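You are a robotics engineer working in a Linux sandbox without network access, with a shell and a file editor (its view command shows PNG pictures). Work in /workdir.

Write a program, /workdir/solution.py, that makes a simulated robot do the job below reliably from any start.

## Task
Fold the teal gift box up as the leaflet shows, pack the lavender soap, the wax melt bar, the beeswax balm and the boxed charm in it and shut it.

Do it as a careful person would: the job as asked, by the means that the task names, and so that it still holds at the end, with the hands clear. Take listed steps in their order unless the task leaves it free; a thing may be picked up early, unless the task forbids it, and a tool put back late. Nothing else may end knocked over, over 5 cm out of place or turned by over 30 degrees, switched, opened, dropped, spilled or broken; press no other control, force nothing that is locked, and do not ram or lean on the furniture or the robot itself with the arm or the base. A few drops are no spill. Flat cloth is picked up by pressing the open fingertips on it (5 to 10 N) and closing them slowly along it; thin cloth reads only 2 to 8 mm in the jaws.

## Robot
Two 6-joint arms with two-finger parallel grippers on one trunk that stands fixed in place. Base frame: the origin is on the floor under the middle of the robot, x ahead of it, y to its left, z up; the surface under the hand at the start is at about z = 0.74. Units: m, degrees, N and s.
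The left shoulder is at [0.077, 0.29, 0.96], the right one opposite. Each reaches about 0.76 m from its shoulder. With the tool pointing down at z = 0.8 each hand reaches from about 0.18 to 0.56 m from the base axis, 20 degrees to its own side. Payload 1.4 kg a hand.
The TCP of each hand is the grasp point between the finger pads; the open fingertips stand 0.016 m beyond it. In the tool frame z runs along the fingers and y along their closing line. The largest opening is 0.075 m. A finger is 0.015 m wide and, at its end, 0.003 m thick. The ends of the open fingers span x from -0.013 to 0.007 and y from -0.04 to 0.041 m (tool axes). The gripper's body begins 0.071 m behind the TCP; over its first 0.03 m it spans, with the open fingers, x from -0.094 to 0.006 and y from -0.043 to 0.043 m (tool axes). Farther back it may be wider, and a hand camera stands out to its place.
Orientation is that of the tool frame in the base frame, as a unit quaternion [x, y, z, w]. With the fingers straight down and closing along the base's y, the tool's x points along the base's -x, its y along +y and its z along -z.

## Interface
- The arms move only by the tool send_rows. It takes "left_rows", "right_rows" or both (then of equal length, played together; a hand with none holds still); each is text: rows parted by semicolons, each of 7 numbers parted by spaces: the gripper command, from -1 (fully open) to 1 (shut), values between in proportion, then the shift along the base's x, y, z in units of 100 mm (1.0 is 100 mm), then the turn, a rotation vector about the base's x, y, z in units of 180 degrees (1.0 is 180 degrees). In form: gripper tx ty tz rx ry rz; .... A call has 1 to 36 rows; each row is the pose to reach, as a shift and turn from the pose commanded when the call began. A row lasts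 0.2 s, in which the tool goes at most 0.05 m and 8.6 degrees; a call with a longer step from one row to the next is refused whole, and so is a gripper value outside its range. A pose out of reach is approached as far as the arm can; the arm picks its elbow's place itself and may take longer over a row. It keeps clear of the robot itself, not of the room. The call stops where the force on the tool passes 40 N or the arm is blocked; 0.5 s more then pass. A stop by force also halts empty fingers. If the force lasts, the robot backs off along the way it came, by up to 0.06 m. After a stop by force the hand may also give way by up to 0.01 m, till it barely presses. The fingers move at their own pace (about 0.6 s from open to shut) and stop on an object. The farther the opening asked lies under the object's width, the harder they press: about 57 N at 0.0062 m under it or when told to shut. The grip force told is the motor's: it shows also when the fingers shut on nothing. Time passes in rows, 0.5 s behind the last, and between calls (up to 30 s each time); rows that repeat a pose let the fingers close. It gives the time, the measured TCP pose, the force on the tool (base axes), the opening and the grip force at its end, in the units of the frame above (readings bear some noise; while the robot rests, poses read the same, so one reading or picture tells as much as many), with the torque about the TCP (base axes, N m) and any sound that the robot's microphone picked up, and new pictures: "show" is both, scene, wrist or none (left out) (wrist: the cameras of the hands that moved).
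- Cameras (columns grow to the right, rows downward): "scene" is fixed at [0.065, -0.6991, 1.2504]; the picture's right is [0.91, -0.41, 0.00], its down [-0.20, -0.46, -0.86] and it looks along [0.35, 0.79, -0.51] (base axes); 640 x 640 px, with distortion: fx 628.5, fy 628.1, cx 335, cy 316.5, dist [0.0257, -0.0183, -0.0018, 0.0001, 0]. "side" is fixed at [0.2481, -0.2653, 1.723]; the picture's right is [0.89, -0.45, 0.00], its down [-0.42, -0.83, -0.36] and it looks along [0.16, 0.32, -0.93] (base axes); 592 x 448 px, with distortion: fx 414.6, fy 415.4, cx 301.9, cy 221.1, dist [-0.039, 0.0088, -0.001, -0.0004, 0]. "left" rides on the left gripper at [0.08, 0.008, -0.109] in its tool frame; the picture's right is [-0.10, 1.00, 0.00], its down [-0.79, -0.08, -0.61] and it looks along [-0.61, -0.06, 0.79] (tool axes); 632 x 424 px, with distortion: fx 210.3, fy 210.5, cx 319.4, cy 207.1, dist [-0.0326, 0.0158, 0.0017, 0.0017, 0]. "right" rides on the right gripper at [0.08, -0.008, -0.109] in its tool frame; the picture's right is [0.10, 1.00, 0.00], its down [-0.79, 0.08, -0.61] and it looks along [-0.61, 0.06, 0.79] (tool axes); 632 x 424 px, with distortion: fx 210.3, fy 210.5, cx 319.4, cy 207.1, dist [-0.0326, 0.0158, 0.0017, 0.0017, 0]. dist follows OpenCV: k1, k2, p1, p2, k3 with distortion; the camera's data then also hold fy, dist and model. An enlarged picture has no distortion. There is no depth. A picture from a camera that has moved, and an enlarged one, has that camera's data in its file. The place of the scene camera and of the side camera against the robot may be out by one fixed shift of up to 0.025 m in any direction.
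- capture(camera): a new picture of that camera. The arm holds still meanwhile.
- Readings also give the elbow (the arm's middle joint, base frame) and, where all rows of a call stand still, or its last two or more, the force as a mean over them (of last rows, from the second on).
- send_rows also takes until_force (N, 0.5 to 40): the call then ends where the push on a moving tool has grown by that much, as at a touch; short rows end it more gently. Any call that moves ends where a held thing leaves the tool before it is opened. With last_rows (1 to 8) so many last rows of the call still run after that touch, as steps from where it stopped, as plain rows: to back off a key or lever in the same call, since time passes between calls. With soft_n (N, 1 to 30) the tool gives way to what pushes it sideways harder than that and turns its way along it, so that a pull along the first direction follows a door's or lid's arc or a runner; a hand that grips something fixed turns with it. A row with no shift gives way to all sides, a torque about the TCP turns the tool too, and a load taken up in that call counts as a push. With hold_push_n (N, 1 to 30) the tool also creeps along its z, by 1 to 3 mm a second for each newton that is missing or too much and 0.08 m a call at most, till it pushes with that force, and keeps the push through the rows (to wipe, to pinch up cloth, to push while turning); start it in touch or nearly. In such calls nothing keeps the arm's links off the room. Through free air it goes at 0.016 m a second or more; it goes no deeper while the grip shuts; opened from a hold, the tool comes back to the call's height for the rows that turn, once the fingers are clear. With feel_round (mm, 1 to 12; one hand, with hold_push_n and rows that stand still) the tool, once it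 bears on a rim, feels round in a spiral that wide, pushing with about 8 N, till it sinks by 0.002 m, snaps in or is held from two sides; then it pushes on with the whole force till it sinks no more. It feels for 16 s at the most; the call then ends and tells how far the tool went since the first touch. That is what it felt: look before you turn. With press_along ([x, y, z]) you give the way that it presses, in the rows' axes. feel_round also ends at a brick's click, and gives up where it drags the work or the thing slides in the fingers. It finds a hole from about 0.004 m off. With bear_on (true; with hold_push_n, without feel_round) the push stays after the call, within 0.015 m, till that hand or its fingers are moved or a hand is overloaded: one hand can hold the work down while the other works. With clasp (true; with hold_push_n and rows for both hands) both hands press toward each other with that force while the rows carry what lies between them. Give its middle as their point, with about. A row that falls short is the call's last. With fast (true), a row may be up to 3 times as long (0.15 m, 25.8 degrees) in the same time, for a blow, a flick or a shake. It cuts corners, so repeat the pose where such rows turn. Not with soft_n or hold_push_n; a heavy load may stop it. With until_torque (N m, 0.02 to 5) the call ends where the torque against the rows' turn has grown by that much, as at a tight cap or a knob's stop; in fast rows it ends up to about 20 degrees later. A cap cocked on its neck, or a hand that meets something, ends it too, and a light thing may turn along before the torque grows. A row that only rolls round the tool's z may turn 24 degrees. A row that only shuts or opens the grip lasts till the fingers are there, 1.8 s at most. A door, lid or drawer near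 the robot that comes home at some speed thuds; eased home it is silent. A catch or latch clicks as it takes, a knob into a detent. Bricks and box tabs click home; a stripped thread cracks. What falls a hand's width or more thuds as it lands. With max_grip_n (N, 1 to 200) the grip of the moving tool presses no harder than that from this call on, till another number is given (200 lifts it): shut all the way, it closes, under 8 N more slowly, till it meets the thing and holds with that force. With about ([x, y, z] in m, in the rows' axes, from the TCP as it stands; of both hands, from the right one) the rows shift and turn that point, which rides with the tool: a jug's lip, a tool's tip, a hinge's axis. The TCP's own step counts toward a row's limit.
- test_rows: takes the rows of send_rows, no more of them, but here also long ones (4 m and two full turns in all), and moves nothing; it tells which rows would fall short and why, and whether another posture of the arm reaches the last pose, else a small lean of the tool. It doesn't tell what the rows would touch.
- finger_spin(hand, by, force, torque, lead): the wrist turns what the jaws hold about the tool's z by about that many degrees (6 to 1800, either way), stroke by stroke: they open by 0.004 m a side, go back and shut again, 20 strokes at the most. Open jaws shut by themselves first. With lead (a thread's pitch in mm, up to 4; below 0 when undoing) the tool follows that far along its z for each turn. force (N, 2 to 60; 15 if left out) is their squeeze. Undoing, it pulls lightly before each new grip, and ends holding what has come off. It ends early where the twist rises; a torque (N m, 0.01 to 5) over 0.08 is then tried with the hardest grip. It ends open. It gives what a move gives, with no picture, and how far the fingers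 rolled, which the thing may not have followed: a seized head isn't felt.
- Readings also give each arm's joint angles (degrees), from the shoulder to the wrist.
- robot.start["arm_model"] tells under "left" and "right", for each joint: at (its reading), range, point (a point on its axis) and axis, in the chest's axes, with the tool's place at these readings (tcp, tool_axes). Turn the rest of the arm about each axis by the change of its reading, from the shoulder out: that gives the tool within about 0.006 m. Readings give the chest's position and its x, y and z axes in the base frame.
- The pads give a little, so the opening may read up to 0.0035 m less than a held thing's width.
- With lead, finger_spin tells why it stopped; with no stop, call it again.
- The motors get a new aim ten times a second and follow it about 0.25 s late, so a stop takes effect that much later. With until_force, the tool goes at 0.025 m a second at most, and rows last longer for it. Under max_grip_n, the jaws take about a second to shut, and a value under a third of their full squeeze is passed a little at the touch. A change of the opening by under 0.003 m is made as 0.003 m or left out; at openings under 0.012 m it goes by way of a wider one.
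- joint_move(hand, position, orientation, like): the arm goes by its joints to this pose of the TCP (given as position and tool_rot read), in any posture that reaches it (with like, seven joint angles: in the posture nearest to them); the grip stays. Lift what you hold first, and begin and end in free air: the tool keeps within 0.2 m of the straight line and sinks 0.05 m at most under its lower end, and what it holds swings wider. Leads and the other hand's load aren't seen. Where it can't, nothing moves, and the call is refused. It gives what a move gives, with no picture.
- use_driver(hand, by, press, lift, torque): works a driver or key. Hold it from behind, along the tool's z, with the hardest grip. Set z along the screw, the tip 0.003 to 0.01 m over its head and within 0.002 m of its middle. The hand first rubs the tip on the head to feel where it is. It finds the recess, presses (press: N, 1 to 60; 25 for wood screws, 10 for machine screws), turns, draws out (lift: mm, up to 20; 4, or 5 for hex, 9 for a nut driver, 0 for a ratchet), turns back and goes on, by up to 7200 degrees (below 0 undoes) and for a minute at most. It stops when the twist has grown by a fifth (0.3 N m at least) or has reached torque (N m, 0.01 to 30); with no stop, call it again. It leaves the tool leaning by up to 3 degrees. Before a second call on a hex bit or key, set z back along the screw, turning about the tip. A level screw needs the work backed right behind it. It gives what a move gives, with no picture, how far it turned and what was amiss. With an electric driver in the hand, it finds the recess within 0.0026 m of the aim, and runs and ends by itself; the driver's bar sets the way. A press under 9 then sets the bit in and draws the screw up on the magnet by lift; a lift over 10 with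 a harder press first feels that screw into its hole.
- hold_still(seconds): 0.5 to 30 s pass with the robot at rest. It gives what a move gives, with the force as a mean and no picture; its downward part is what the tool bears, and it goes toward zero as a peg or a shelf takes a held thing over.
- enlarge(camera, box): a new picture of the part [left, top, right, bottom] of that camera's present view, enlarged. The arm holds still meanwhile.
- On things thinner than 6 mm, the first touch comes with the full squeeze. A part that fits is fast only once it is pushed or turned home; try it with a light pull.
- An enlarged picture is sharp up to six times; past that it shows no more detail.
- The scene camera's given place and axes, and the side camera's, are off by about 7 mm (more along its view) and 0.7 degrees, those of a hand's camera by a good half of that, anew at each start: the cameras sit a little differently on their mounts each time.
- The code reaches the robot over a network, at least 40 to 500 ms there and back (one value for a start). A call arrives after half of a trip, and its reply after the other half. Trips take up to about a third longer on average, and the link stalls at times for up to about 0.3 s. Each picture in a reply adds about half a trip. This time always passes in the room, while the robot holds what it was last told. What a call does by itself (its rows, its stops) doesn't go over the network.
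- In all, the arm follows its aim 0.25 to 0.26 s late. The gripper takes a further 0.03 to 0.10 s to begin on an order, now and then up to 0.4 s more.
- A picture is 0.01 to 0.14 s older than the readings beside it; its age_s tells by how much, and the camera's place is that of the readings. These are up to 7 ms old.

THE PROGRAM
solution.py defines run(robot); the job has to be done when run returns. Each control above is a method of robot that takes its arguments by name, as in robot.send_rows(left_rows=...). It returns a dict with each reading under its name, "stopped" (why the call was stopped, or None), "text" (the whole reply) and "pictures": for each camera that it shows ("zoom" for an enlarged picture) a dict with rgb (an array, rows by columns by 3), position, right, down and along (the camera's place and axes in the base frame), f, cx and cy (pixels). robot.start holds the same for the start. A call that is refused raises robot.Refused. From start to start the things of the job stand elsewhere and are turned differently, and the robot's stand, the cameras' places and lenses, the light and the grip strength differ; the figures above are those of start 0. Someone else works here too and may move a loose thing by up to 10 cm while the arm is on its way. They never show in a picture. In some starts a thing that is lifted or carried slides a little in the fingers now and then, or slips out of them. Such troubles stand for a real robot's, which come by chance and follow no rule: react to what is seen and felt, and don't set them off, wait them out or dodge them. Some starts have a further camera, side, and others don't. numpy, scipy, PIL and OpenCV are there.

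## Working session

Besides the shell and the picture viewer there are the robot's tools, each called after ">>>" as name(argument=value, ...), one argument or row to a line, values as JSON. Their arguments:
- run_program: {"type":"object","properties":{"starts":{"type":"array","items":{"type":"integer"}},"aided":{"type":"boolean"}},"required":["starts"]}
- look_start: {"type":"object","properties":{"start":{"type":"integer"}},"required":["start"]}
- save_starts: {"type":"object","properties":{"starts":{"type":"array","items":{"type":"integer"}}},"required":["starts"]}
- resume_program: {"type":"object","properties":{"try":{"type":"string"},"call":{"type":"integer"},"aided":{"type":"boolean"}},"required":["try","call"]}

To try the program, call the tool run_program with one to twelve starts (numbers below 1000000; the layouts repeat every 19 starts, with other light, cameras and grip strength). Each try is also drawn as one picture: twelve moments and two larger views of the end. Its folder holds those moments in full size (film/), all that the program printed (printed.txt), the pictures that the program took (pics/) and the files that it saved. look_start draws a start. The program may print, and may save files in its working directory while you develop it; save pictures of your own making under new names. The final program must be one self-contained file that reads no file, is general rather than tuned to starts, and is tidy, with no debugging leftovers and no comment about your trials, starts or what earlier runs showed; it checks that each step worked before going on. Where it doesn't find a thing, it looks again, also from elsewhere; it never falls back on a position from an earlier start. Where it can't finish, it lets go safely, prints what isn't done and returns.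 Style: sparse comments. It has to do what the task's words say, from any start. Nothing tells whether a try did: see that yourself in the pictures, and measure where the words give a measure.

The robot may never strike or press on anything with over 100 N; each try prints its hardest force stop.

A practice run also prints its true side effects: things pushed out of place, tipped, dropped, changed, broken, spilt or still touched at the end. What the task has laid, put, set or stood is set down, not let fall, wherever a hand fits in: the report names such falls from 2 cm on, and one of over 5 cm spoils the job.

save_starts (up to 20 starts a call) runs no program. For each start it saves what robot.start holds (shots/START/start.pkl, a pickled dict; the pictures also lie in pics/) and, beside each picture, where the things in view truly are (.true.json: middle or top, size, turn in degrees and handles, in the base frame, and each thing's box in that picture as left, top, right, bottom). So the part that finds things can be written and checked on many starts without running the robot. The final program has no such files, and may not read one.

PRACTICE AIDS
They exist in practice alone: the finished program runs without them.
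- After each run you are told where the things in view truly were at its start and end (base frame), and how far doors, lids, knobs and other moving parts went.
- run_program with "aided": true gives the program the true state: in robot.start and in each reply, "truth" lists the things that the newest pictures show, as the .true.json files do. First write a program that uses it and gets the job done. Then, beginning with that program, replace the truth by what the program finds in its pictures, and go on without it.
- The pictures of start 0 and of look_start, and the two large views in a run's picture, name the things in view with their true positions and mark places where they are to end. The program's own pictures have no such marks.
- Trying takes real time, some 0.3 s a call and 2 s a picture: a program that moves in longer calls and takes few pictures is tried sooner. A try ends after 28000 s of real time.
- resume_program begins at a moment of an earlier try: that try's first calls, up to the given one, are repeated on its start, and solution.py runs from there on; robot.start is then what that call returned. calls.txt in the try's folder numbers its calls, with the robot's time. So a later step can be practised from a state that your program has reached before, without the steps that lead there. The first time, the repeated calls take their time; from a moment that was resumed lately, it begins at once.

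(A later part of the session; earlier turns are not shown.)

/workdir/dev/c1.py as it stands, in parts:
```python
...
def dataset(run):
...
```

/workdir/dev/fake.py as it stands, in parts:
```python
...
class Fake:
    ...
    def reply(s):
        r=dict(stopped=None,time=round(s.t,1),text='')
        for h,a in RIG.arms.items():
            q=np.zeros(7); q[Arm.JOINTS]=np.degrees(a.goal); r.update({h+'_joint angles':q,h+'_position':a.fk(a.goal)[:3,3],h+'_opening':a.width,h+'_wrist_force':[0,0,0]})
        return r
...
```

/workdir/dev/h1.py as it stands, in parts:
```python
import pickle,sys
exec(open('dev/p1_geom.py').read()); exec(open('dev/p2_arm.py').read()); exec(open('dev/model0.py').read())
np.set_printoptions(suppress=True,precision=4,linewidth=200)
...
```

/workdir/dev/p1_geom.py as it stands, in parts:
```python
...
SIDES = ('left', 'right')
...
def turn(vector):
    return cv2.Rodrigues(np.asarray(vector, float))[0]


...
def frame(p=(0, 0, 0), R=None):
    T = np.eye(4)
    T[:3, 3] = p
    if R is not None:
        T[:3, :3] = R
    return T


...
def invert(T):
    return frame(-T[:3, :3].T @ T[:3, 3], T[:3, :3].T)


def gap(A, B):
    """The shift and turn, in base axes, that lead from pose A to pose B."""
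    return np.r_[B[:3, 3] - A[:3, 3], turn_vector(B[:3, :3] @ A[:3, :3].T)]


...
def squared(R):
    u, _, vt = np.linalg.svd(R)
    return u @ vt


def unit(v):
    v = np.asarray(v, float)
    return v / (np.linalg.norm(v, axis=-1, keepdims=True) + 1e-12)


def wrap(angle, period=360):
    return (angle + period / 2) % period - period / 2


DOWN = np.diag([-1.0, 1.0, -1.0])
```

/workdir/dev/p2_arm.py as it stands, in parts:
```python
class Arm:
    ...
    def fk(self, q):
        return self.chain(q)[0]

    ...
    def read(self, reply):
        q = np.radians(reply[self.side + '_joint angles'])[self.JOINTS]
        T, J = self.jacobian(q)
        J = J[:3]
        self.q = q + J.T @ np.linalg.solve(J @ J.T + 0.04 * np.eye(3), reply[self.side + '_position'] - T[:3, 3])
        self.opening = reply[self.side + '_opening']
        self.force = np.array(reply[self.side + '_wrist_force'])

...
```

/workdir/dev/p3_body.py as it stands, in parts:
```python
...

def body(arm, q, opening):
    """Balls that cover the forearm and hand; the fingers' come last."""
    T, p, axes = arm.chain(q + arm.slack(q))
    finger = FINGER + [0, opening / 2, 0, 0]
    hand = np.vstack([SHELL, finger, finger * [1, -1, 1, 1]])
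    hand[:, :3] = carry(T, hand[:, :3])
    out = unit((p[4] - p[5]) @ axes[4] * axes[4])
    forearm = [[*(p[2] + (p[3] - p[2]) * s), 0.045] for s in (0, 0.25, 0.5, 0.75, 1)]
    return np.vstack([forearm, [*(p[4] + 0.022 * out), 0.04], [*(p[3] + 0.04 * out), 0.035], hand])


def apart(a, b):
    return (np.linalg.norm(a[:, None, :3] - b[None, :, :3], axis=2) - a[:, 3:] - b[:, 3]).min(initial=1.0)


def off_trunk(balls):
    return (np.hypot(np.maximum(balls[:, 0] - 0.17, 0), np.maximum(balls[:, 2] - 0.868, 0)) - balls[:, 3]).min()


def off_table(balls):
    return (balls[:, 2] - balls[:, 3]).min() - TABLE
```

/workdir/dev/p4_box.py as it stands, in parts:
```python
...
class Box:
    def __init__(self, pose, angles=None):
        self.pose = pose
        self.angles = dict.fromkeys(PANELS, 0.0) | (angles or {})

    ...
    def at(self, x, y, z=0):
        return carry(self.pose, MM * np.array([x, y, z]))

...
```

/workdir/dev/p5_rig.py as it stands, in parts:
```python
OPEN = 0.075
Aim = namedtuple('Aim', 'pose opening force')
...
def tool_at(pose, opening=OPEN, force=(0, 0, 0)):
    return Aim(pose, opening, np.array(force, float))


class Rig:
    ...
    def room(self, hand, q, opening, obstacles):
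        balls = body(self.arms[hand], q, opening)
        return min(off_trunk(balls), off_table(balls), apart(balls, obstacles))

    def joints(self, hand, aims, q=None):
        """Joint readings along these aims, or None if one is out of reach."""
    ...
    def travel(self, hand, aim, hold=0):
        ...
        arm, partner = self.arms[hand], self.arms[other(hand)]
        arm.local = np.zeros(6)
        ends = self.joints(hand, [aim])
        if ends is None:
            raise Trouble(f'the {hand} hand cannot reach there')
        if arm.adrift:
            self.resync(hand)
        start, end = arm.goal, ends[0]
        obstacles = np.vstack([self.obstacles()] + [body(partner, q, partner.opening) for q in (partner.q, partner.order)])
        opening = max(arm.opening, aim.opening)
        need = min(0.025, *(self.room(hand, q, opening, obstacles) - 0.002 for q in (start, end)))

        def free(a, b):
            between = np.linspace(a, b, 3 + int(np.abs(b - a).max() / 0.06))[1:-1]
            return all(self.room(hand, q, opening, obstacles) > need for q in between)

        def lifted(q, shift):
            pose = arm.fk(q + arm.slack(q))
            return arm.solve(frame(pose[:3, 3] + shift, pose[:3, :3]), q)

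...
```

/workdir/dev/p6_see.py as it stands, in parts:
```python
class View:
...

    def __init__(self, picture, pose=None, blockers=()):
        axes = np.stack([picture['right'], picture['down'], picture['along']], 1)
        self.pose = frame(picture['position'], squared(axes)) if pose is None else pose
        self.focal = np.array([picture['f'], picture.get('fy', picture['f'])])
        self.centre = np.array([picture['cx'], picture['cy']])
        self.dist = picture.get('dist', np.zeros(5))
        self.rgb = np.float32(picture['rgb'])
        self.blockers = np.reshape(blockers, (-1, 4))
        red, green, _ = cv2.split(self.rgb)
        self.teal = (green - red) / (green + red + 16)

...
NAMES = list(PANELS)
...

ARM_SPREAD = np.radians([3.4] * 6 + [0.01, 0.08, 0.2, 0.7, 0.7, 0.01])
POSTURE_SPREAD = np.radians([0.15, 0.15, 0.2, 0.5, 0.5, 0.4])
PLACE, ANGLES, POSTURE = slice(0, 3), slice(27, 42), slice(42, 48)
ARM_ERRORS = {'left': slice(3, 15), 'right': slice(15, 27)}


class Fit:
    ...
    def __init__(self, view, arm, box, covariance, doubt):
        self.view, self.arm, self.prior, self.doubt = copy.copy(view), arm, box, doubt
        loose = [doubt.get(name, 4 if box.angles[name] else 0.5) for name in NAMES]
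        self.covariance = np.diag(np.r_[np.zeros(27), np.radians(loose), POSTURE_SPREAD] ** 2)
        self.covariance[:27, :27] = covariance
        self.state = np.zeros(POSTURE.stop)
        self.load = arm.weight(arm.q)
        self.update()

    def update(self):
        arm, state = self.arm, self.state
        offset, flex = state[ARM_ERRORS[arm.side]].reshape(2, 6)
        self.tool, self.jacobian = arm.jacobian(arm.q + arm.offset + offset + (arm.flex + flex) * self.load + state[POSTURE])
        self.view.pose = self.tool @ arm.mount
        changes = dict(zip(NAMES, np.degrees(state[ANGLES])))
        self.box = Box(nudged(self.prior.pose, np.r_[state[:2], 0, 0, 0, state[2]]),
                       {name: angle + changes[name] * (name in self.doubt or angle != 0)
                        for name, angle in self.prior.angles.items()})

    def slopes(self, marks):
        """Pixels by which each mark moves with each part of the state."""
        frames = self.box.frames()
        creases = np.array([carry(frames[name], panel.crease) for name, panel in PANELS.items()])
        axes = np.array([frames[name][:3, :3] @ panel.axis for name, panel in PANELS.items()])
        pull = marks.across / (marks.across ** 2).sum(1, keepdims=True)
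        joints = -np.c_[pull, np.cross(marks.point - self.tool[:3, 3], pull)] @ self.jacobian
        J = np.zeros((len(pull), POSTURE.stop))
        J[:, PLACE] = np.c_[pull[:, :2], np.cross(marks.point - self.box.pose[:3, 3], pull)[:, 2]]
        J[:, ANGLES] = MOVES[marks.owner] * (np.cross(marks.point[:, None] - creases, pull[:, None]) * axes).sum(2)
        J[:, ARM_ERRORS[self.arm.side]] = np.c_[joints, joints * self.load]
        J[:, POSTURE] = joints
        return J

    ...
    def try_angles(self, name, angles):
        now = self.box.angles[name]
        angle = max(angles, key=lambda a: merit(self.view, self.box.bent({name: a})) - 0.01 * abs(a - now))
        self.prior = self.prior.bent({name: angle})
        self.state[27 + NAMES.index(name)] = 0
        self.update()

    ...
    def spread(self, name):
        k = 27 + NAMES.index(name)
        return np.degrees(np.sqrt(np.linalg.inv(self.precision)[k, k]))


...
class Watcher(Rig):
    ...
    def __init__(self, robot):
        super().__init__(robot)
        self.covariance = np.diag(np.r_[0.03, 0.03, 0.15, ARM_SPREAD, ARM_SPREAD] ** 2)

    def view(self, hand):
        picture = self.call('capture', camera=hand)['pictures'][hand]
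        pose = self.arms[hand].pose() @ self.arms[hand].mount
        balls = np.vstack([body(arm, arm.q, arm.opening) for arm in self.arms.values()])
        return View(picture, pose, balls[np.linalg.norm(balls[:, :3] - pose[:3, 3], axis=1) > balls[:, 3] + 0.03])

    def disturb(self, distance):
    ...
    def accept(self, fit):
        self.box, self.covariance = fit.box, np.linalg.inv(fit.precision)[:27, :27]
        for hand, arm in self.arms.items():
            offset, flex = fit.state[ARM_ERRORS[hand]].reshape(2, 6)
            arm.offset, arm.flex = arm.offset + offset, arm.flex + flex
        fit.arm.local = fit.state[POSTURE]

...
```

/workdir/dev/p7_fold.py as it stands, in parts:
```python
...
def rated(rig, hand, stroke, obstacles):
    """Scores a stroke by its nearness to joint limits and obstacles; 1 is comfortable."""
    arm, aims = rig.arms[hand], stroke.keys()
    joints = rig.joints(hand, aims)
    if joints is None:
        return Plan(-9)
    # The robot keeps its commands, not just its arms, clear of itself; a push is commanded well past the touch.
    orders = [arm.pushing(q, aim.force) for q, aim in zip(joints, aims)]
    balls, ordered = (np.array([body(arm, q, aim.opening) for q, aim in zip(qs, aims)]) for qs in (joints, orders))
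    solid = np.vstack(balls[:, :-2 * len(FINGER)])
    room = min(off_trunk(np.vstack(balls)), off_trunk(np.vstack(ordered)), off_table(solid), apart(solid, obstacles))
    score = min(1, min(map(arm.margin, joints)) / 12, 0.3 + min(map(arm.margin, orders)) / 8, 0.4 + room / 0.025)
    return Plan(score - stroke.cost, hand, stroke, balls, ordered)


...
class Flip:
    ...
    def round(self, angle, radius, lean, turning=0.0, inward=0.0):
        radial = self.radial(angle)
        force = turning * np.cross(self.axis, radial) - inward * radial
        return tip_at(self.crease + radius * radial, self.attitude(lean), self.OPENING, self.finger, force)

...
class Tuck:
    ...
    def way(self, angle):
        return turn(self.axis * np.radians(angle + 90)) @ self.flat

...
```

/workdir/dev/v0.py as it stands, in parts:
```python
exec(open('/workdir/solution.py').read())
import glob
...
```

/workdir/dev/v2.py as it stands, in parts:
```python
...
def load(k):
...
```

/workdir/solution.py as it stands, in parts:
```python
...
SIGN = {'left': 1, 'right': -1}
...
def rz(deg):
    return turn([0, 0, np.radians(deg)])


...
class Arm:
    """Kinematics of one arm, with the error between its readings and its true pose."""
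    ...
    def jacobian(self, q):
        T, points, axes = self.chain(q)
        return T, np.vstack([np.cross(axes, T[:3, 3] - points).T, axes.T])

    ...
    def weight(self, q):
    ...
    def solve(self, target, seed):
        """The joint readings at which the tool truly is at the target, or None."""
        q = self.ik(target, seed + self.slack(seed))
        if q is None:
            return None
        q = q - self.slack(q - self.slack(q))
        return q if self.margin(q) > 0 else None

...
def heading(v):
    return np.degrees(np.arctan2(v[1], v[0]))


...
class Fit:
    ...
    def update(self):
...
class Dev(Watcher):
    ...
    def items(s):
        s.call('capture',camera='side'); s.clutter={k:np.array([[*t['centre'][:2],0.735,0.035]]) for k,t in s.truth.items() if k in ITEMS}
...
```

View /workdir/start0/pics/000_scene.png

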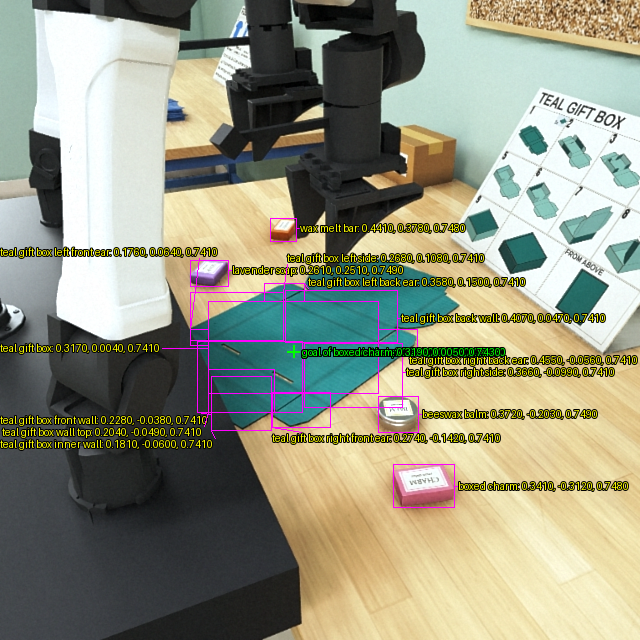

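```bash
cd /workdir; cat > dev/c2.py <<'E'
exec(open('/workdir/dev/c1.py').read().split("if __name__")[0])
import pickle
out={}
for run in sys.argv[1:]:
    D=dataset(run)
    for h in SIDES:
        print(run,h)
        out[run,h]=[(c,q,T) for c,q,T,a in D[h]],D[h][0][3].__dict__
        for c,q,T,a in D[h]:
            F=a.fk(q); e=gap(F,T); R=F[:3,:3]
            print('  %3d'%c,np.degrees(q).round().astype(int),'pos base',(e[:3]*1000).round(),'tool',(R.T@e[:3]*1000).round(),'rot base',np.degrees(e[3:]).round(1),'tool',np.degrees(R.T@e[3:]).round(1))
pickle.dump(out,open('/tmp/armdata.pkl','wb'))
E
python3 dev/c2.py 032_start6 032_start11
```

```text
032_start6 left
    3 [30 13 83 83 91 29] pos base [-6. -7.  7.] tool [ 6. -7. -7.] rot base [-3.  -3.6 -1.6] tool [ 3.  -3.6  1.5]
    8 [ 10  38 104  34  52  15] pos base [-3.  1.  5.] tool [ 3. -2. -4.] rot base [-1.8 -6.  -0.8] tool [ 1.9 -4.1  4.4]
   10 [ 31  54  60  48 104  11] pos base [-4. -5.  5.] tool [-0. -5. -6.] rot base [-2.1 -3.4 -1.5] tool [ 1.3 -4.   0.5]
   12 [ 40  53  60  72  91 -27] pos base [-3. -9. -3.] tool [-8. -6.  2.] rot base [-3.9 -2.7 -1.4] tool [-1.1 -4.6  1.4]
   14 [23 42 82 62 91 75] pos base [-3. -6.  2.] tool [ 7. -1. -2.] rot base [-3.  -3.6 -1.7] tool [ 4.6 -0.   1.7]
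   46 [21 39 93 43 81 15] pos base [-3. -2.  3.] tool [ 2. -3. -3.] rot base [-2.4 -4.6 -1.5] tool [ 1.9 -4.6  2.2]
   62 [17 40 92 42 63 13] pos base [-5. -3.  4.] tool [ 5. -5. -2.] rot base [-2.2 -5.4 -1.4] tool [ 1.8 -4.3  3.8]
   65 [25 54 62 66 81 17] pos base [-4. -1.  2.] tool [ 4. -2. -2.] rot base [-2.9 -4.4 -1.2] tool [ 2.1 -4.6  2. ]
   71 [26 35 97 49 82 29] pos base [-5. -4.  2.] tool [ 5. -4. -1.] rot base [-2.9 -4.4 -1.1] tool [ 3.  -4.1  1.8]
   98 [13 48 80 58 75 75] pos base [-1. -1.  3.] tool [ 2.  1. -3.] rot base [-2.3 -5.1 -1.3] tool [ 5.  -0.3  2.8]
  105 [21 48 79 57 78 83] pos base [-2. -4.  3.] tool [ 5.  0. -2.] rot base [-2.6 -4.4 -1.5] tool [4.7 0.2 2.5]
032_start6 right
    4 [29 12 86 82 89 28] pos base [-5.  4.  4.] tool [ 5.  4. -4.] rot base [ 1.9 -1.7 -0.4] tool [-1.8 -1.7  0.4]
   18 [  8  37 104  35  51   8] pos base [-3. -2.  4.] tool [ 3.  1. -5.] rot base [ 1.2 -2.4 -0.5] tool [-1.2 -2.2 -1.1]
   21 [ 29  48  70  41 103   6] pos base [-2.  1.  2.] tool [-0.  1. -3.] rot base [ 1.8 -1.3  0.3] tool [-1.2 -1.9  0.5]
   23 [ 39  48  70  64  91 -32] pos base [-2.  3. -2.] tool [-2.  3.  1.] rot base [ 1.7 -1.  -0.5] tool [ 0.3 -2.   0.5]
   25 [21 39 86 57 91 70] pos base [-1.  2.  2.] tool [ 2.  1. -2.] rot base [ 1.7 -1.8 -0.1] tool [-2.4  0.1  0.1]
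   76 [ 24  23 120  27  84  25] pos base [-1.  1.  4.] tool [ 1.  1. -4.] rot base [ 1.6 -1.5  0. ] tool [-1.6 -1.5 -0.1]
   93 [ 19  18 127  19  67  25] pos base [-2. -1.  7.] tool [ 1.  2. -6.] rot base [ 1.6 -1.6  0.4] tool [-1.7 -1.2 -0.9]
032_start11 left
    3 [34 21 86 73 90 33] pos base [-1. -1.  2.] tool [ 1. -1. -2.] rot base [-0.4 -2.1  2.3] tool [ 0.3 -2.1 -2.3]
    8 [ 12  26 123  22  50  15] pos base [-1.  2.  1.] tool [ 1.  1. -2.] rot base [ 0.5 -0.4  2. ] tool [-0.4 -1.6 -1.2]
   10 [ 33  39  85  36 103   9] pos base [-0. -1.  3.] tool [-1. -0. -3.] rot base [-1.2 -1.8  2.2] tool [-0.5 -1.8 -2.6]
   12 [ 45  41  82  60  89 -26] pos base [ 0. -1. -1.] tool [-1. -0.  1.] rot base [-0.4 -1.6  2.3] tool [-1.4 -1.  -2.3]
   14 [ 26  29 102  51  89  75] pos base [2. 0. 0.] tool [-2. -2. -0.] rot base [ 0.  -1.8  2. ] tool [ 1.4 -1.1 -2. ]
   46 [ 26  26 116  30  80  17] pos base [-0.  1.  1.] tool [ 0.  0. -1.] rot base [-0.1 -1.4  2.3] tool [-0.4 -1.8 -1.9]
   62 [ 20  23 119  25  63  15] pos base [-2. -1.  1.] tool [ 2. -2. -1.] rot base [ 0.2 -0.6  2.2] tool [-0.5 -1.6 -1.5]
   65 [29 36 94 48 79 19] pos base [1. 1. 1.] tool [-0.  1. -1.] rot base [ 0.1 -1.3  2.2] tool [-0.3 -1.7 -1.9]
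   71 [25 34 97 46 80 24] pos base [-1. -1. -0.] tool [ 1. -1.  0.] rot base [ 0.2 -1.4  1.9] tool [-0.2 -1.7 -1.6]
  107 [15 46 81 56 77 87] pos base [3. 4. 0.] tool [-4. -2. -1.] rot base [ 0.3 -1.5  2.1] tool [ 1.8 -0.7 -1.8]
  114 [22 47 79 55 80 95] pos base [ 2.  0. -0.] tool [-1. -2.  0.] rot base [ 0.4 -1.2  2.3] tool [ 1.5 -0.7 -2.1]
  120 [ 23   5 148  21  71  82] pos base [0. 2. 0.] tool [-2.  1. -1.] rot base [ 0.3 -1.4  2.5] tool [ 1.7 -1.4 -1.9]
  127 [ 39   9 139  23  80  97] pos base [-1.  0.  1.] tool [ 0.  1. -1.] rot base [-0.3 -1.5  2.1] tool [ 1.8 -0.8 -1.7]
032_start11 right
    4 [30 14 95 71 89 30] pos base [ 1. -2.  3.] tool [-1. -2. -3.] rot base [-2.2 -1.2 -0.9] tool [ 2.2 -1.2  0.9]
   18 [  9  26 124  23  48   9] pos base [ 2. -1. -0.] tool [-2. -1. -0.] rot base [-2.5  0.7 -0.9] tool [ 2.5 -0.   1.2]
   21 [ 32  36  91  31 100   8] pos base [1. 0. 2.] tool [-2. -0. -1.] rot base [-1.3 -0.9 -1.7] tool [ 2.1 -0.2  0.9]
   23 [ 44  36  90  54  87 -28] pos base [ 3. -1.  2.] tool [ 0. -3. -2.] rot base [-1.7 -1.7 -1.2] tool [2.1 1.  1.2]
   25 [ 23  27 106  48  87  71] pos base [ 2. -1. -1.] tool [-2.  1.  1.] rot base [-2.3 -0.6 -0.9] tool [ 1.1 -2.1  1. ]
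   76 [ 23  22 121  25  80  23] pos base [ 2. -2.  1.] tool [-2. -2. -1.] rot base [-2.1 -0.5 -1.3] tool [ 2.2 -0.8  0.9]
  102 [ 17  18 126  17  63  23] pos base [ 2.  0. -0.] tool [-2. -0.  1.] rot base [-2.   0.5 -1.1] tool [ 2.2 -0.1  0.9]
  133 [14 43 86 51 75 88] pos base [ 2. -2. -2.] tool [-3.  1.  1.] rot base [-2.5  0.1 -1.1] tool [ 0.4 -2.4  1.2]
  140 [21 44 83 51 78 96] pos base [ 2. -0. -2.] tool [-1.  2.  2.] rot base [-2.5 -0.  -1. ] tool [ 0.4 -2.4  1.1]<string>:10: DeprecationWarning: Arrays of 2-dimensional vectors are deprecated. Use arrays of 3-dimensional vectors instead. (deprecated in NumPy 2.0)
```

```bash
cd /workdir; cat > dev/c3.py <<'E'
exec(open('/workdir/solution.py').read())
import pickle
from scipy.optimize import minimize
data=pickle.load(open('/tmp/armdata.pkl','rb'))
def groups(a,q):
    F,J=a.jacobian(q); tau=a.weight(q); R=F[:3,:3]; Z3=np.zeros((3,3)); I=np.eye(3)
    p=F[:3,3]-[0.36,0.12*SIGN[a.side],0.83]
    R1=rz(heading(F[:3,3]-a.points[0]))
    Jr=J.copy(); Jr[:3]=0
    return dict(joint=J, flex=(J*tau)[:,1:3], wflex=(J*tau)[:,3:5], rjoint=Jr[:,[0,1,4,5]], rflex=(Jr*tau)[:,1:3], rwflex=(Jr*tau)[:,3:5], pos=np.vstack([I,Z3]), postool=np.vstack([R,Z3]), posarm=np.vstack([R1,Z3]),
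        rot=np.vstack([Z3,I]), rottool=np.vstack([Z3,R]), rotarm=np.vstack([Z3,R1]), poslin=np.vstack([np.kron(I,p),np.zeros((3,9))]), rotlin=np.vstack([np.zeros((3,9)),np.kron(I,p)]))
S=[]
for (run,h),(D,d) in data.items():
    a=Arm.__new__(Arm); a.__dict__.update(d)
    G=[groups(a,q) for c,q,T in D]; y=np.concatenate([gap(a.fk(q),T) for c,q,T in D])
    S.append(({k:np.vstack([g[k] for g in G]) for k in G[0]},y))
keys=list(S[0][0])
def nll(x):
    t=0
    for G,y in S:
        K=sum(np.exp(2*x[i])*G[k]@G[k].T for i,k in enumerate(keys))+np.diag(np.tile(np.exp(2*np.repeat(x[-2:],3)),len(y)//6))
        t+=0.5*y@np.linalg.solve(K,y)+0.5*np.linalg.slogdet(K)[1]
    return t
r=minimize(nll,np.log([0.005]*len(keys)+[0.001,0.004]),method='L-BFGS-B',bounds=[(-12,0)]*(len(keys)+2))
print(r.fun)
for k,v in zip(keys+['npos','nrot'],np.exp(r.x)): print(k,'%.2f mm / %.2f deg'%(v*1000,np.degrees(v)))
x=r.x
for G,y in S:
    K=sum(np.exp(2*x[i])*G[k]@G[k].T for i,k in enumerate(keys))+np.diag(np.tile(np.exp(2*np.repeat(x[-2:],3)),len(y)//6))
    al=np.linalg.solve(K,y)
    print()
    for i,k in enumerate(keys):
        th=np.exp(2*x[i])*G[k].T@al
        if np.abs(G[k]@th).max()>0.0006: print('  ',k,(th*1000 if k.startswith('pos') else np.degrees(th)).round(2))
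E
python3 dev/c3.py
```

```text
-1289.1598564852227
joint 24.78 mm / 1.42 deg
flex 0.02 mm / 0.00 deg
wflex 0.01 mm / 0.00 deg
rjoint 3.45 mm / 0.20 deg
rflex 0.01 mm / 0.00 deg
rwflex 0.01 mm / 0.00 deg
pos 7.58 mm / 0.43 deg
postool 0.48 mm / 0.03 deg
posarm 0.01 mm / 0.00 deg
rot 1.74 mm / 0.10 deg
rottool 1.50 mm / 0.09 deg
rotarm 3.73 mm / 0.21 deg
poslin 7.95 mm / 0.46 deg
rotlin 0.01 mm / 0.00 deg
npos 1.05 mm / 0.06 deg
nrot 2.85 mm / 0.16 deg

   joint [-0.88  0.05 -0.59 -3.82 -1.09 -2.43]
   rjoint [-0.08 -0.14  0.09 -0.1 ]
   pos [-21.6    0.     2.78]
   postool [ 0.69 -0.37 -0.09]
   rottool [-0.02 -0.08  0.02]
   rotarm [ 0.09 -0.07  0.09]
   poslin [ 2.88 -1.68 -2.12 -3.15  2.39 -3.31 -7.4   9.53 11.96]

   joint [-0.38  0.37 -0.29 -2.12 -1.23 -0.1 ]
   pos [-10.16  -3.71   3.91]
   rot [-0.06 -0.04  0.  ]
   rottool [-0.05  0.01  0.  ]
   rotarm [-0.26 -0.02  0.01]
   poslin [  3.64   5.63 -10.27   3.23  -0.1    6.69  -5.26  -4.95   5.41]

   joint [-0.06 -0.44  0.51 -1.7   0.78  2.03]
   rjoint [-0.03 -0.04  0.04  0.04]
   pos [-5.39  1.58  0.66]
   rottool [ 0.05  0.   -0.01]
   rotarm [0.04 0.09 0.04]
   poslin [ 5.96 -1.06 -4.16 -3.38  3.55 -1.49 -3.29  4.48  5.98]

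   joint [ 0.55  0.33 -0.56  0.42  2.03  1.59]
   rjoint [ 0.05 -0.03  0.07  0.05]
   pos [ 0.53 -0.34  1.81]
   rottool [ 0.11 -0.07  0.01]
   rotarm [-0.18  0.03  0.05]
   poslin [-1.5   3.3  -3.87  0.33  2.12  0.35 -4.16 -4.08  3.84]
```

```bash
cd /workdir; python3 - <<'E'
import re
def sub(f,a,b,n=1):
    s=open(f).read(); assert s.count(a)>=1,(f,a); open(f,'w').write(s.replace(a,b) if n==0 else s.replace(a,b,n))
open('dev/p2_arm.py','w').write('''
DOWN = np.diag([-1.0, 1.0, -1.0])


def camera_pose(picture):
    return frame(picture['position'], squared(np.stack([picture['right'], picture['down'], picture['along']], 1)))


class Arm:
    """Kinematics of one arm. Its true pose differs from the readings by joint offsets and a shift."""
    FRICTION = np.radians([0.3, 1.15, 0.75, 0.6, 0.6, 0.6])
    STIFFNESS = np.array([80.0, 80.0, 80.0, 10.0, 10.0, 10.0])
    JOINTS = [0, 1, 3, 4, 5, 6]

    def __init__(self, side, start):
        model = start['arm_model'][side]
        chest = np.round(start['chest position'], 3)
        self.side = side
        self.at = np.radians(model['at'])[self.JOINTS]
        self.limits = np.radians(model['range'])[self.JOINTS]
        self.points = np.array(model['point'])[self.JOINTS] + chest
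        self.axes = unit(np.array(model['axis'])[self.JOINTS])
        self.home = frame(np.array(model['tcp']) + chest, squared(np.array(model['tool_axes']).T))
        self.offset, self.local, self.shift = np.zeros(6), np.zeros(6), np.zeros(3)
        self.read(start)
        self.width = self.opening
        self.slacken()
        self.told_mount = invert(self.fk(self.q)) @ camera_pose(start['pictures'][side])
        self.mount = self.told_mount.copy()

    def chain(self, q):
        R, t = np.eye(3), np.zeros(3)
        points, axes = np.empty((6, 3)), np.empty((6, 3))
        for j, (p, a) in enumerate(zip(self.points, self.axes)):
            points[j], axes[j] = R @ p + t, R @ a
            R = R @ turn(a * (q[j] - self.at[j]))
            t = points[j] - R @ p
        return frame(t, R) @ self.home, points, axes

    def fk(self, q):
        return self.chain(q)[0]

    def jacobian(self, q):
        T, points, axes = self.chain(q)
        return T, np.vstack([np.cross(axes, T[:3, 3] - points).T, axes.T])

    def ik(self, target, q):
        q = q.copy()
        for _ in range(40):
            T, J = self.jacobian(q)
            error = gap(T, target)
            if np.abs(error).max() < 2e-5:
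                return q
            step = np.linalg.solve(J.T @ J + 1e-5 * np.eye(6), J.T @ error)
            q += step * min(1.0, 0.4 / np.abs(step).max())
        return None

    def read(self, reply):
        q = np.radians(reply[self.side + '_joint angles'])[self.JOINTS]
        T, J = self.jacobian(q)
        J = J[:3]
        self.q = q + J.T @ np.linalg.solve(J @ J.T + 0.04 * np.eye(3), reply[self.side + '_position'] - T[:3, 3])
        self.opening = reply[self.side + '_opening']
        self.force = np.array(reply[self.side + '_wrist_force'])

    def read_camera(self, picture):
        q = self.ik(camera_pose(picture) @ invert(self.told_mount), self.q)
        self.q = self.q if q is None else q

    def pose(self, q=None):
        return frame(self.shift) @ self.fk((self.q if q is None else q) + self.offset + self.local)

    def solve(self, target, seed):
        """The joint readings at which the tool truly is at the target, or None."""
        slack = self.offset + self.local
        q = self.ik(frame(-self.shift) @ target, seed + slack)
        return q - slack if q is not None and self.margin(q - slack) > 0 else None

    def margin(self, q):
        return np.degrees(min((q - self.limits[:, 0]).min(), (self.limits[:, 1] - q).min())) - 2

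    def seed(self, target):
        reach = heading(target[:3, 3] - self.points[0])
        roll = wrap(heading(-target[:3, 0]) - reach)
        return np.radians([-SIGN[self.side] * reach, 50, 70, 45, 90, SIGN[self.side] * np.clip(roll, -110, 110)])

    def slacken(self):
        self.goal, self.order, self.sent = self.q.copy(), self.q.copy(), self.fk(self.q)
        self.drag, self.push = np.zeros(6), np.zeros(3)
        self.adrift = False

    def aim(self):
        return Aim(self.pose(self.goal), self.width, self.push)

    def head_for(self, q, opening, force):
        """The joint order that brings the readings to q against friction and the force."""
        self.drag = np.clip(self.drag + (q - self.goal) / np.radians(0.15), -1, 1)
        self.goal, self.width, self.push = q, opening, force
        return self.pushing(q, force) + self.drag * self.FRICTION, opening

    def pushing(self, q, force):
        return q + self.jacobian(q)[1][:3].T @ force / self.STIFFNESS

    def give(self, way):
        """Metres that the tool yields for each newton along this way."""
        return ((way @ self.jacobian(self.q)[1][:3]) ** 2 / self.STIFFNESS).sum()

    def rows(self, steps):
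        start, rows = self.sent, []
        for self.order, opening in steps:
            self.sent = self.fk(self.order)
            d = gap(start, self.sent)
            rows.append([np.clip(1 - 2 * opening / OPEN, -1, 1), *d[:3] * 10, *d[3:] / np.pi])
        return ';'.join(' '.join(f'{x:.5f}' for x in row) for row in rows)
''')
f='dev/p3_body.py'
sub(f,'''def body(arm, q, opening):
    """Balls that cover the forearm and hand; the fingers' come last."""
    T, p, axes = arm.chain(q + arm.slack(q))
''','''def body(arm, q, opening, as_read=False):
    """Balls that cover the forearm and hand; the fingers' come last."""
    T, p, axes = arm.chain(q if as_read else q + arm.offset + arm.local)
''')
sub(f,'''    return np.vstack([forearm, [*(p[4] + 0.022 * out), 0.04], [*(p[3] + 0.04 * out), 0.035], hand])
''','''    balls = np.vstack([forearm, [*(p[4] + 0.022 * out), 0.04], [*(p[3] + 0.04 * out), 0.035], hand])
    return balls if as_read else balls + [*arm.shift, 0]
''')
f='dev/p5_rig.py'
sub(f,'''        balls = body(self.arms[hand], q, opening)
        return min(off_trunk(balls), off_table(balls), apart(balls, obstacles))
''','''        balls, as_read = (body(self.arms[hand], q, opening, k) for k in (False, True))
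        return min(off_trunk(balls), off_trunk(as_read), off_table(balls), apart(balls, obstacles))
''')
sub(f,"pose = arm.fk(q + arm.slack(q))","pose = arm.pose(q)")
sub(f,"[body(partner, q, partner.opening) for q in (partner.q, partner.order)])","[body(partner, partner.q, partner.opening),\n                                                    body(partner, partner.order, partner.opening, True)])")
f='dev/p6_see.py'
sub(f,'''        axes = np.stack([picture['right'], picture['down'], picture['along']], 1)
        self.pose = frame(picture['position'], squared(axes)) if pose is None else pose
''','''        self.pose = pose
''')
sub(f,"picture, pose=None, blockers","picture, pose, blockers")
sub(f,'''ARM_SPREAD = np.radians([3.4] * 6 + [0.01, 0.08, 0.2, 0.7, 0.7, 0.01])
POSTURE_SPREAD = np.radians([0.15, 0.15, 0.2, 0.5, 0.5, 0.4])
PLACE, ANGLES, POSTURE = slice(0, 3), slice(27, 42), slice(42, 48)
ARM_ERRORS = {'left': slice(3, 15), 'right': slice(15, 27)}
''','''ARM_SPREAD = np.r_[np.radians([0.8, 0.8, 0.8, 3, 3, 3]), 0.004, 0.004, 0.004]
POSTURE_SPREAD = np.radians([0.1, 0.1, 0.12, 0.3, 0.3, 0.3])
PLACE, KEPT, ANGLES, POSTURE = slice(0, 3), slice(0, 21), slice(21, 36), slice(36, 42)
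ARM_ERRORS = {'left': slice(3, 12), 'right': slice(12, 21)}
''')
sub(f,"np.r_[np.zeros(27), np.radians(loose)","np.r_[np.zeros(KEPT.stop), np.radians(loose)")
sub(f,"self.covariance[:27, :27] = covariance","self.covariance[KEPT, KEPT] = covariance")
sub(f,"        self.load = arm.weight(arm.q)\n","")
sub(f,'''        offset, flex = state[ARM_ERRORS[arm.side]].reshape(2, 6)
        self.tool, self.jacobian = arm.jacobian(arm.q + arm.offset + offset + (arm.flex + flex) * self.load + state[POSTURE])
''','''        errors = state[ARM_ERRORS[arm.side]]
        tool, self.jacobian = arm.jacobian(arm.q + arm.offset + errors[:6] + state[POSTURE])
        self.tool = frame(arm.shift + errors[6:]) @ tool
''')
sub(f,"np.c_[joints, joints * self.load]","np.c_[joints, -pull]")
sub(f,"self.state[27 + NAMES.index(name)]","self.state[ANGLES.start + NAMES.index(name)]")
sub(f,"k = 27 + NAMES.index(name)","k = ANGLES.start + NAMES.index(name)")
sub(f,'''ARM_SPREAD, ARM_SPREAD] ** 2)
''','''ARM_SPREAD, ARM_SPREAD] ** 2)
        # The shift makes up for what the joint offsets do to the fingertips in the middle of the table.
        for hand, arm in self.arms.items():
            mixing, part = np.eye(9), ARM_ERRORS[hand]
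            middle = self.joints(hand, [tool_at(frame([0.38, 0.1 * SIGN[hand], 0.8], DOWN))])[0]
            mixing[6:, :6] = -arm.jacobian(middle)[1][:3]
            self.covariance[part, part] = mixing @ self.covariance[part, part] @ mixing.T
''')
sub(f,'''['pictures'][hand]
        pose =''','''['pictures'][hand]
        self.arms[hand].read_camera(picture)
        pose =''')
sub(f,"np.linalg.inv(fit.precision)[:27, :27]","np.linalg.inv(fit.precision)[KEPT, KEPT]")
sub(f,'''            offset, flex = fit.state[ARM_ERRORS[hand]].reshape(2, 6)
            arm.offset, arm.flex = arm.offset + offset, arm.flex + flex
''','''            errors = fit.state[ARM_ERRORS[hand]]
            arm.offset, arm.shift = arm.offset + errors[:6], arm.shift + errors[6:]
''')
f='dev/p7_fold.py'
sub(f,'''    orders = [arm.pushing(q, aim.force) for q, aim in zip(joints, aims)]
    balls, ordered = (np.array([body(arm, q, aim.opening) for q, aim in zip(qs, aims)]) for qs in (joints, orders))
''','''    orders = [arm.pushing(q, aim.force) for q, aim in zip(joints, aims)]
    balls = np.array([body(arm, q, aim.opening) for q, aim in zip(joints, aims)])
    ordered = np.array([body(arm, q, aim.opening, True) for q, aim in zip(orders, aims)])
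''')
E
grep -n "slack\b\|slack(" dev/p*.py; cat dev/v2.py | head -30; python3 - <<'E'
import pickle
L=pickle.load(open('/workdir/runs/032_start6/log.pkl','rb'))
for l in L[:3]:
    r=l['r']; print(l['name'],list(r)); 
    for k,p in r.get('pictures',{}).items(): print({a:b for a,b in p.items() if a!='rgb'})
s=pickle.load(open('/workdir/shots/6/start.pkl','rb')); print({a:b for a,b in s['pictures']['left'].items() if a!='rgb'}); print(s['arm_model']['left']); print(s['left_position'],s['left_tool_rot'],s['left_joint angles'])
E
```

```text
dev/p2_arm.py:75:        slack = self.offset + self.local
dev/p2_arm.py:76:        q = self.ik(frame(-self.shift) @ target, seed + slack)
dev/p2_arm.py:77:        return q - slack if q is not None and self.margin(q - slack) > 0 else None
dev/p7_fold.py:261:        self.leans = [self.lean(angle, slack, pitch) for angle, slack in ((15, -0.2), (top, 0.4))]
dev/p7_fold.py:267:    def lean(self, angle, slack, pitch):
dev/p7_fold.py:273:            if (flanks @ way / flanks[:, 2]).max() < slack:
exec(open('/workdir/dev/v0.py').read())
import json
def load(k):
    st=pickle.load(open(f'/workdir/shots/{k}/start.pkl','rb')); T={}
    for f in glob.glob(f'/workdir/shots/{k}/pics/*.true.json'):
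        d=json.load(open(f)); d=d if isinstance(d,list) else d['things']
        for t in d: T[t['name']]=t
    class R:
        start=st
        def capture(s,camera): return dict(stopped=None,pictures={camera:st['pictures'][camera]})
    return Dev(R()),T
if __name__=='__main__':
  ims=[]
  for k in range(19):
    g,T=load(k); t=time.time(); vs=[g.view(h) for h in SIDES]; g.box=locate(vs,Box(frame([0.42,0.03,TABLE])),0.18,180); dt=time.time()-t
    b=T['teal gift box']; err=lambda:np.r_[(g.box.pose[:2,3]-b['centre'][:2])*1000,wrap(heading(g.box.pose[:3,0])-90-b['yaw'])].round(0)
    e0=err(); out=[]
    for h,v in zip(SIDES,vs):
        try: g.look(h,view=v); out.append(np.round(support(v,g.box)))
        except Trouble: out.append(('lost',np.round(support(v,g.box))))
    tl=[np.percentile(v.teal[v.teal>0.16],[20,80]).round(2) for v in vs]
    print(k,'%.1f'%dt,e0,err(),*out,*tl); ims.append(cv2.resize(draw(vs[0],g.box,1),None,fx=.5,fy=.5,interpolation=cv2.INTER_AREA))
  sheet(ims,4)
capture ['stopped', 'text', 'taken', 'truth', 'pictures']
{'position': array([0.2243, 0.1475, 1.118 ]), 'right': array([0.1069, 0.9942, 0.007 ]), 'down': array([ 0.7791, -0.0881,  0.6206]), 'along': array([ 0.6176, -0.0609, -0.7841]), 'f': 210.3, 'cx': 319.4, 'cy': 207.1, 'fy': 210.5, 'dist': array([-0.0326,  0.0158,  0.0017,  0.0017,  0.    ]), 'model': 'radial', 'age_s': 0.026}
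capture ['stopped', 'text', 'taken', 'truth', 'pictures']
{'position': array([ 0.2213, -0.1503,  1.115 ]), 'right': array([-0.1058,  0.9943,  0.0139]), 'down': array([0.7882, 0.0753, 0.6107]), 'along': array([ 0.6062,  0.0755, -0.7917]), 'f': 210.3, 'cx': 319.4, 'cy': 207.1, 'fy': 210.5, 'dist': array([-0.0326,  0.0158,  0.0017,  0.0017,  0.    ]), 'model': 'radial', 'age_s': 0.036}
capture ['stopped', 'text', 'taken', 'truth', 'pictures']
{'position': array([0.2243, 0.1475, 1.118 ]), 'right': array([0.1069, 0.9942, 0.007 ]), 'down': array([ 0.7791, -0.0881,  0.6207]), 'along': array([ 0.6177, -0.0609, -0.7841]), 'f': 210.3, 'cx': 319.4, 'cy': 207.1, 'fy': 210.5, 'dist': array([-0.0326,  0.0158,  0.0017,  0.0017,  0.    ]), 'model': 'radial', 'age_s': 0.032}
{'position': array([0.2242, 0.1475, 1.118 ]), 'right': array([0.1072, 0.9942, 0.007 ]), 'down': array([ 0.7792, -0.0884,  0.6205]), 'along': array([ 0.6175, -0.0611, -0.7842]), 'f': 210.3, 'cx': 319.4, 'cy': 207.1, 'fy': 210.5, 'dist': array([-0.0326,  0.0158,  0.0017,  0.0017,  0.    ]), 'model': 'radial', 'age_s': 0.039}
{'at': [29.57, 13.24, 0.0, 83.04, 83.32, 90.62, 29.04], 'range': [[-148.0, 173.0], [-88.0, 118.0], [0.0, 0.0], [2.0, 175.0], [-88.0, 88.0], [2.0, 178.0], [-118.0, 118.0]], 'point': [[0.06, 0.3, -0.0409], [0.0774, 0.2901, 0.0], [0.0774, 0.2901, 0.0], [0.13, 0.2603, 0.257], [0.3475, 0.1369, 0.2899], [0.3823, 0.1172, 0.2161], [0.3484, 0.1369, 0.1806]], 'axis': [[0.0, 0.0, -1.0], [0.4934, 0.8698, 0.0], [0.0, 0.0, 0.0], [0.4934, 0.8698, 0.0], [0.4934, 0.8698, 0.0], [0.8698, -0.4934, 0.0071], [-0.0115, -0.0059, 0.9999]], 'slides': [False, False, False, False, False, False, False], 'tcp': [0.3059, 0.138, 0.0491], 'tool_axes': [[-0.9999, 0.0092, -0.0115], [0.0091, 0.9999, 0.006], [0.0115, 0.0059, -0.9999]]}
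[0.3058, 0.1381, 1.0092] [0.004, 1.0, 0.003, 0.006] [29.6, 13.2, 0.0, 83.0, 83.3, 90.6, 29.0]
```

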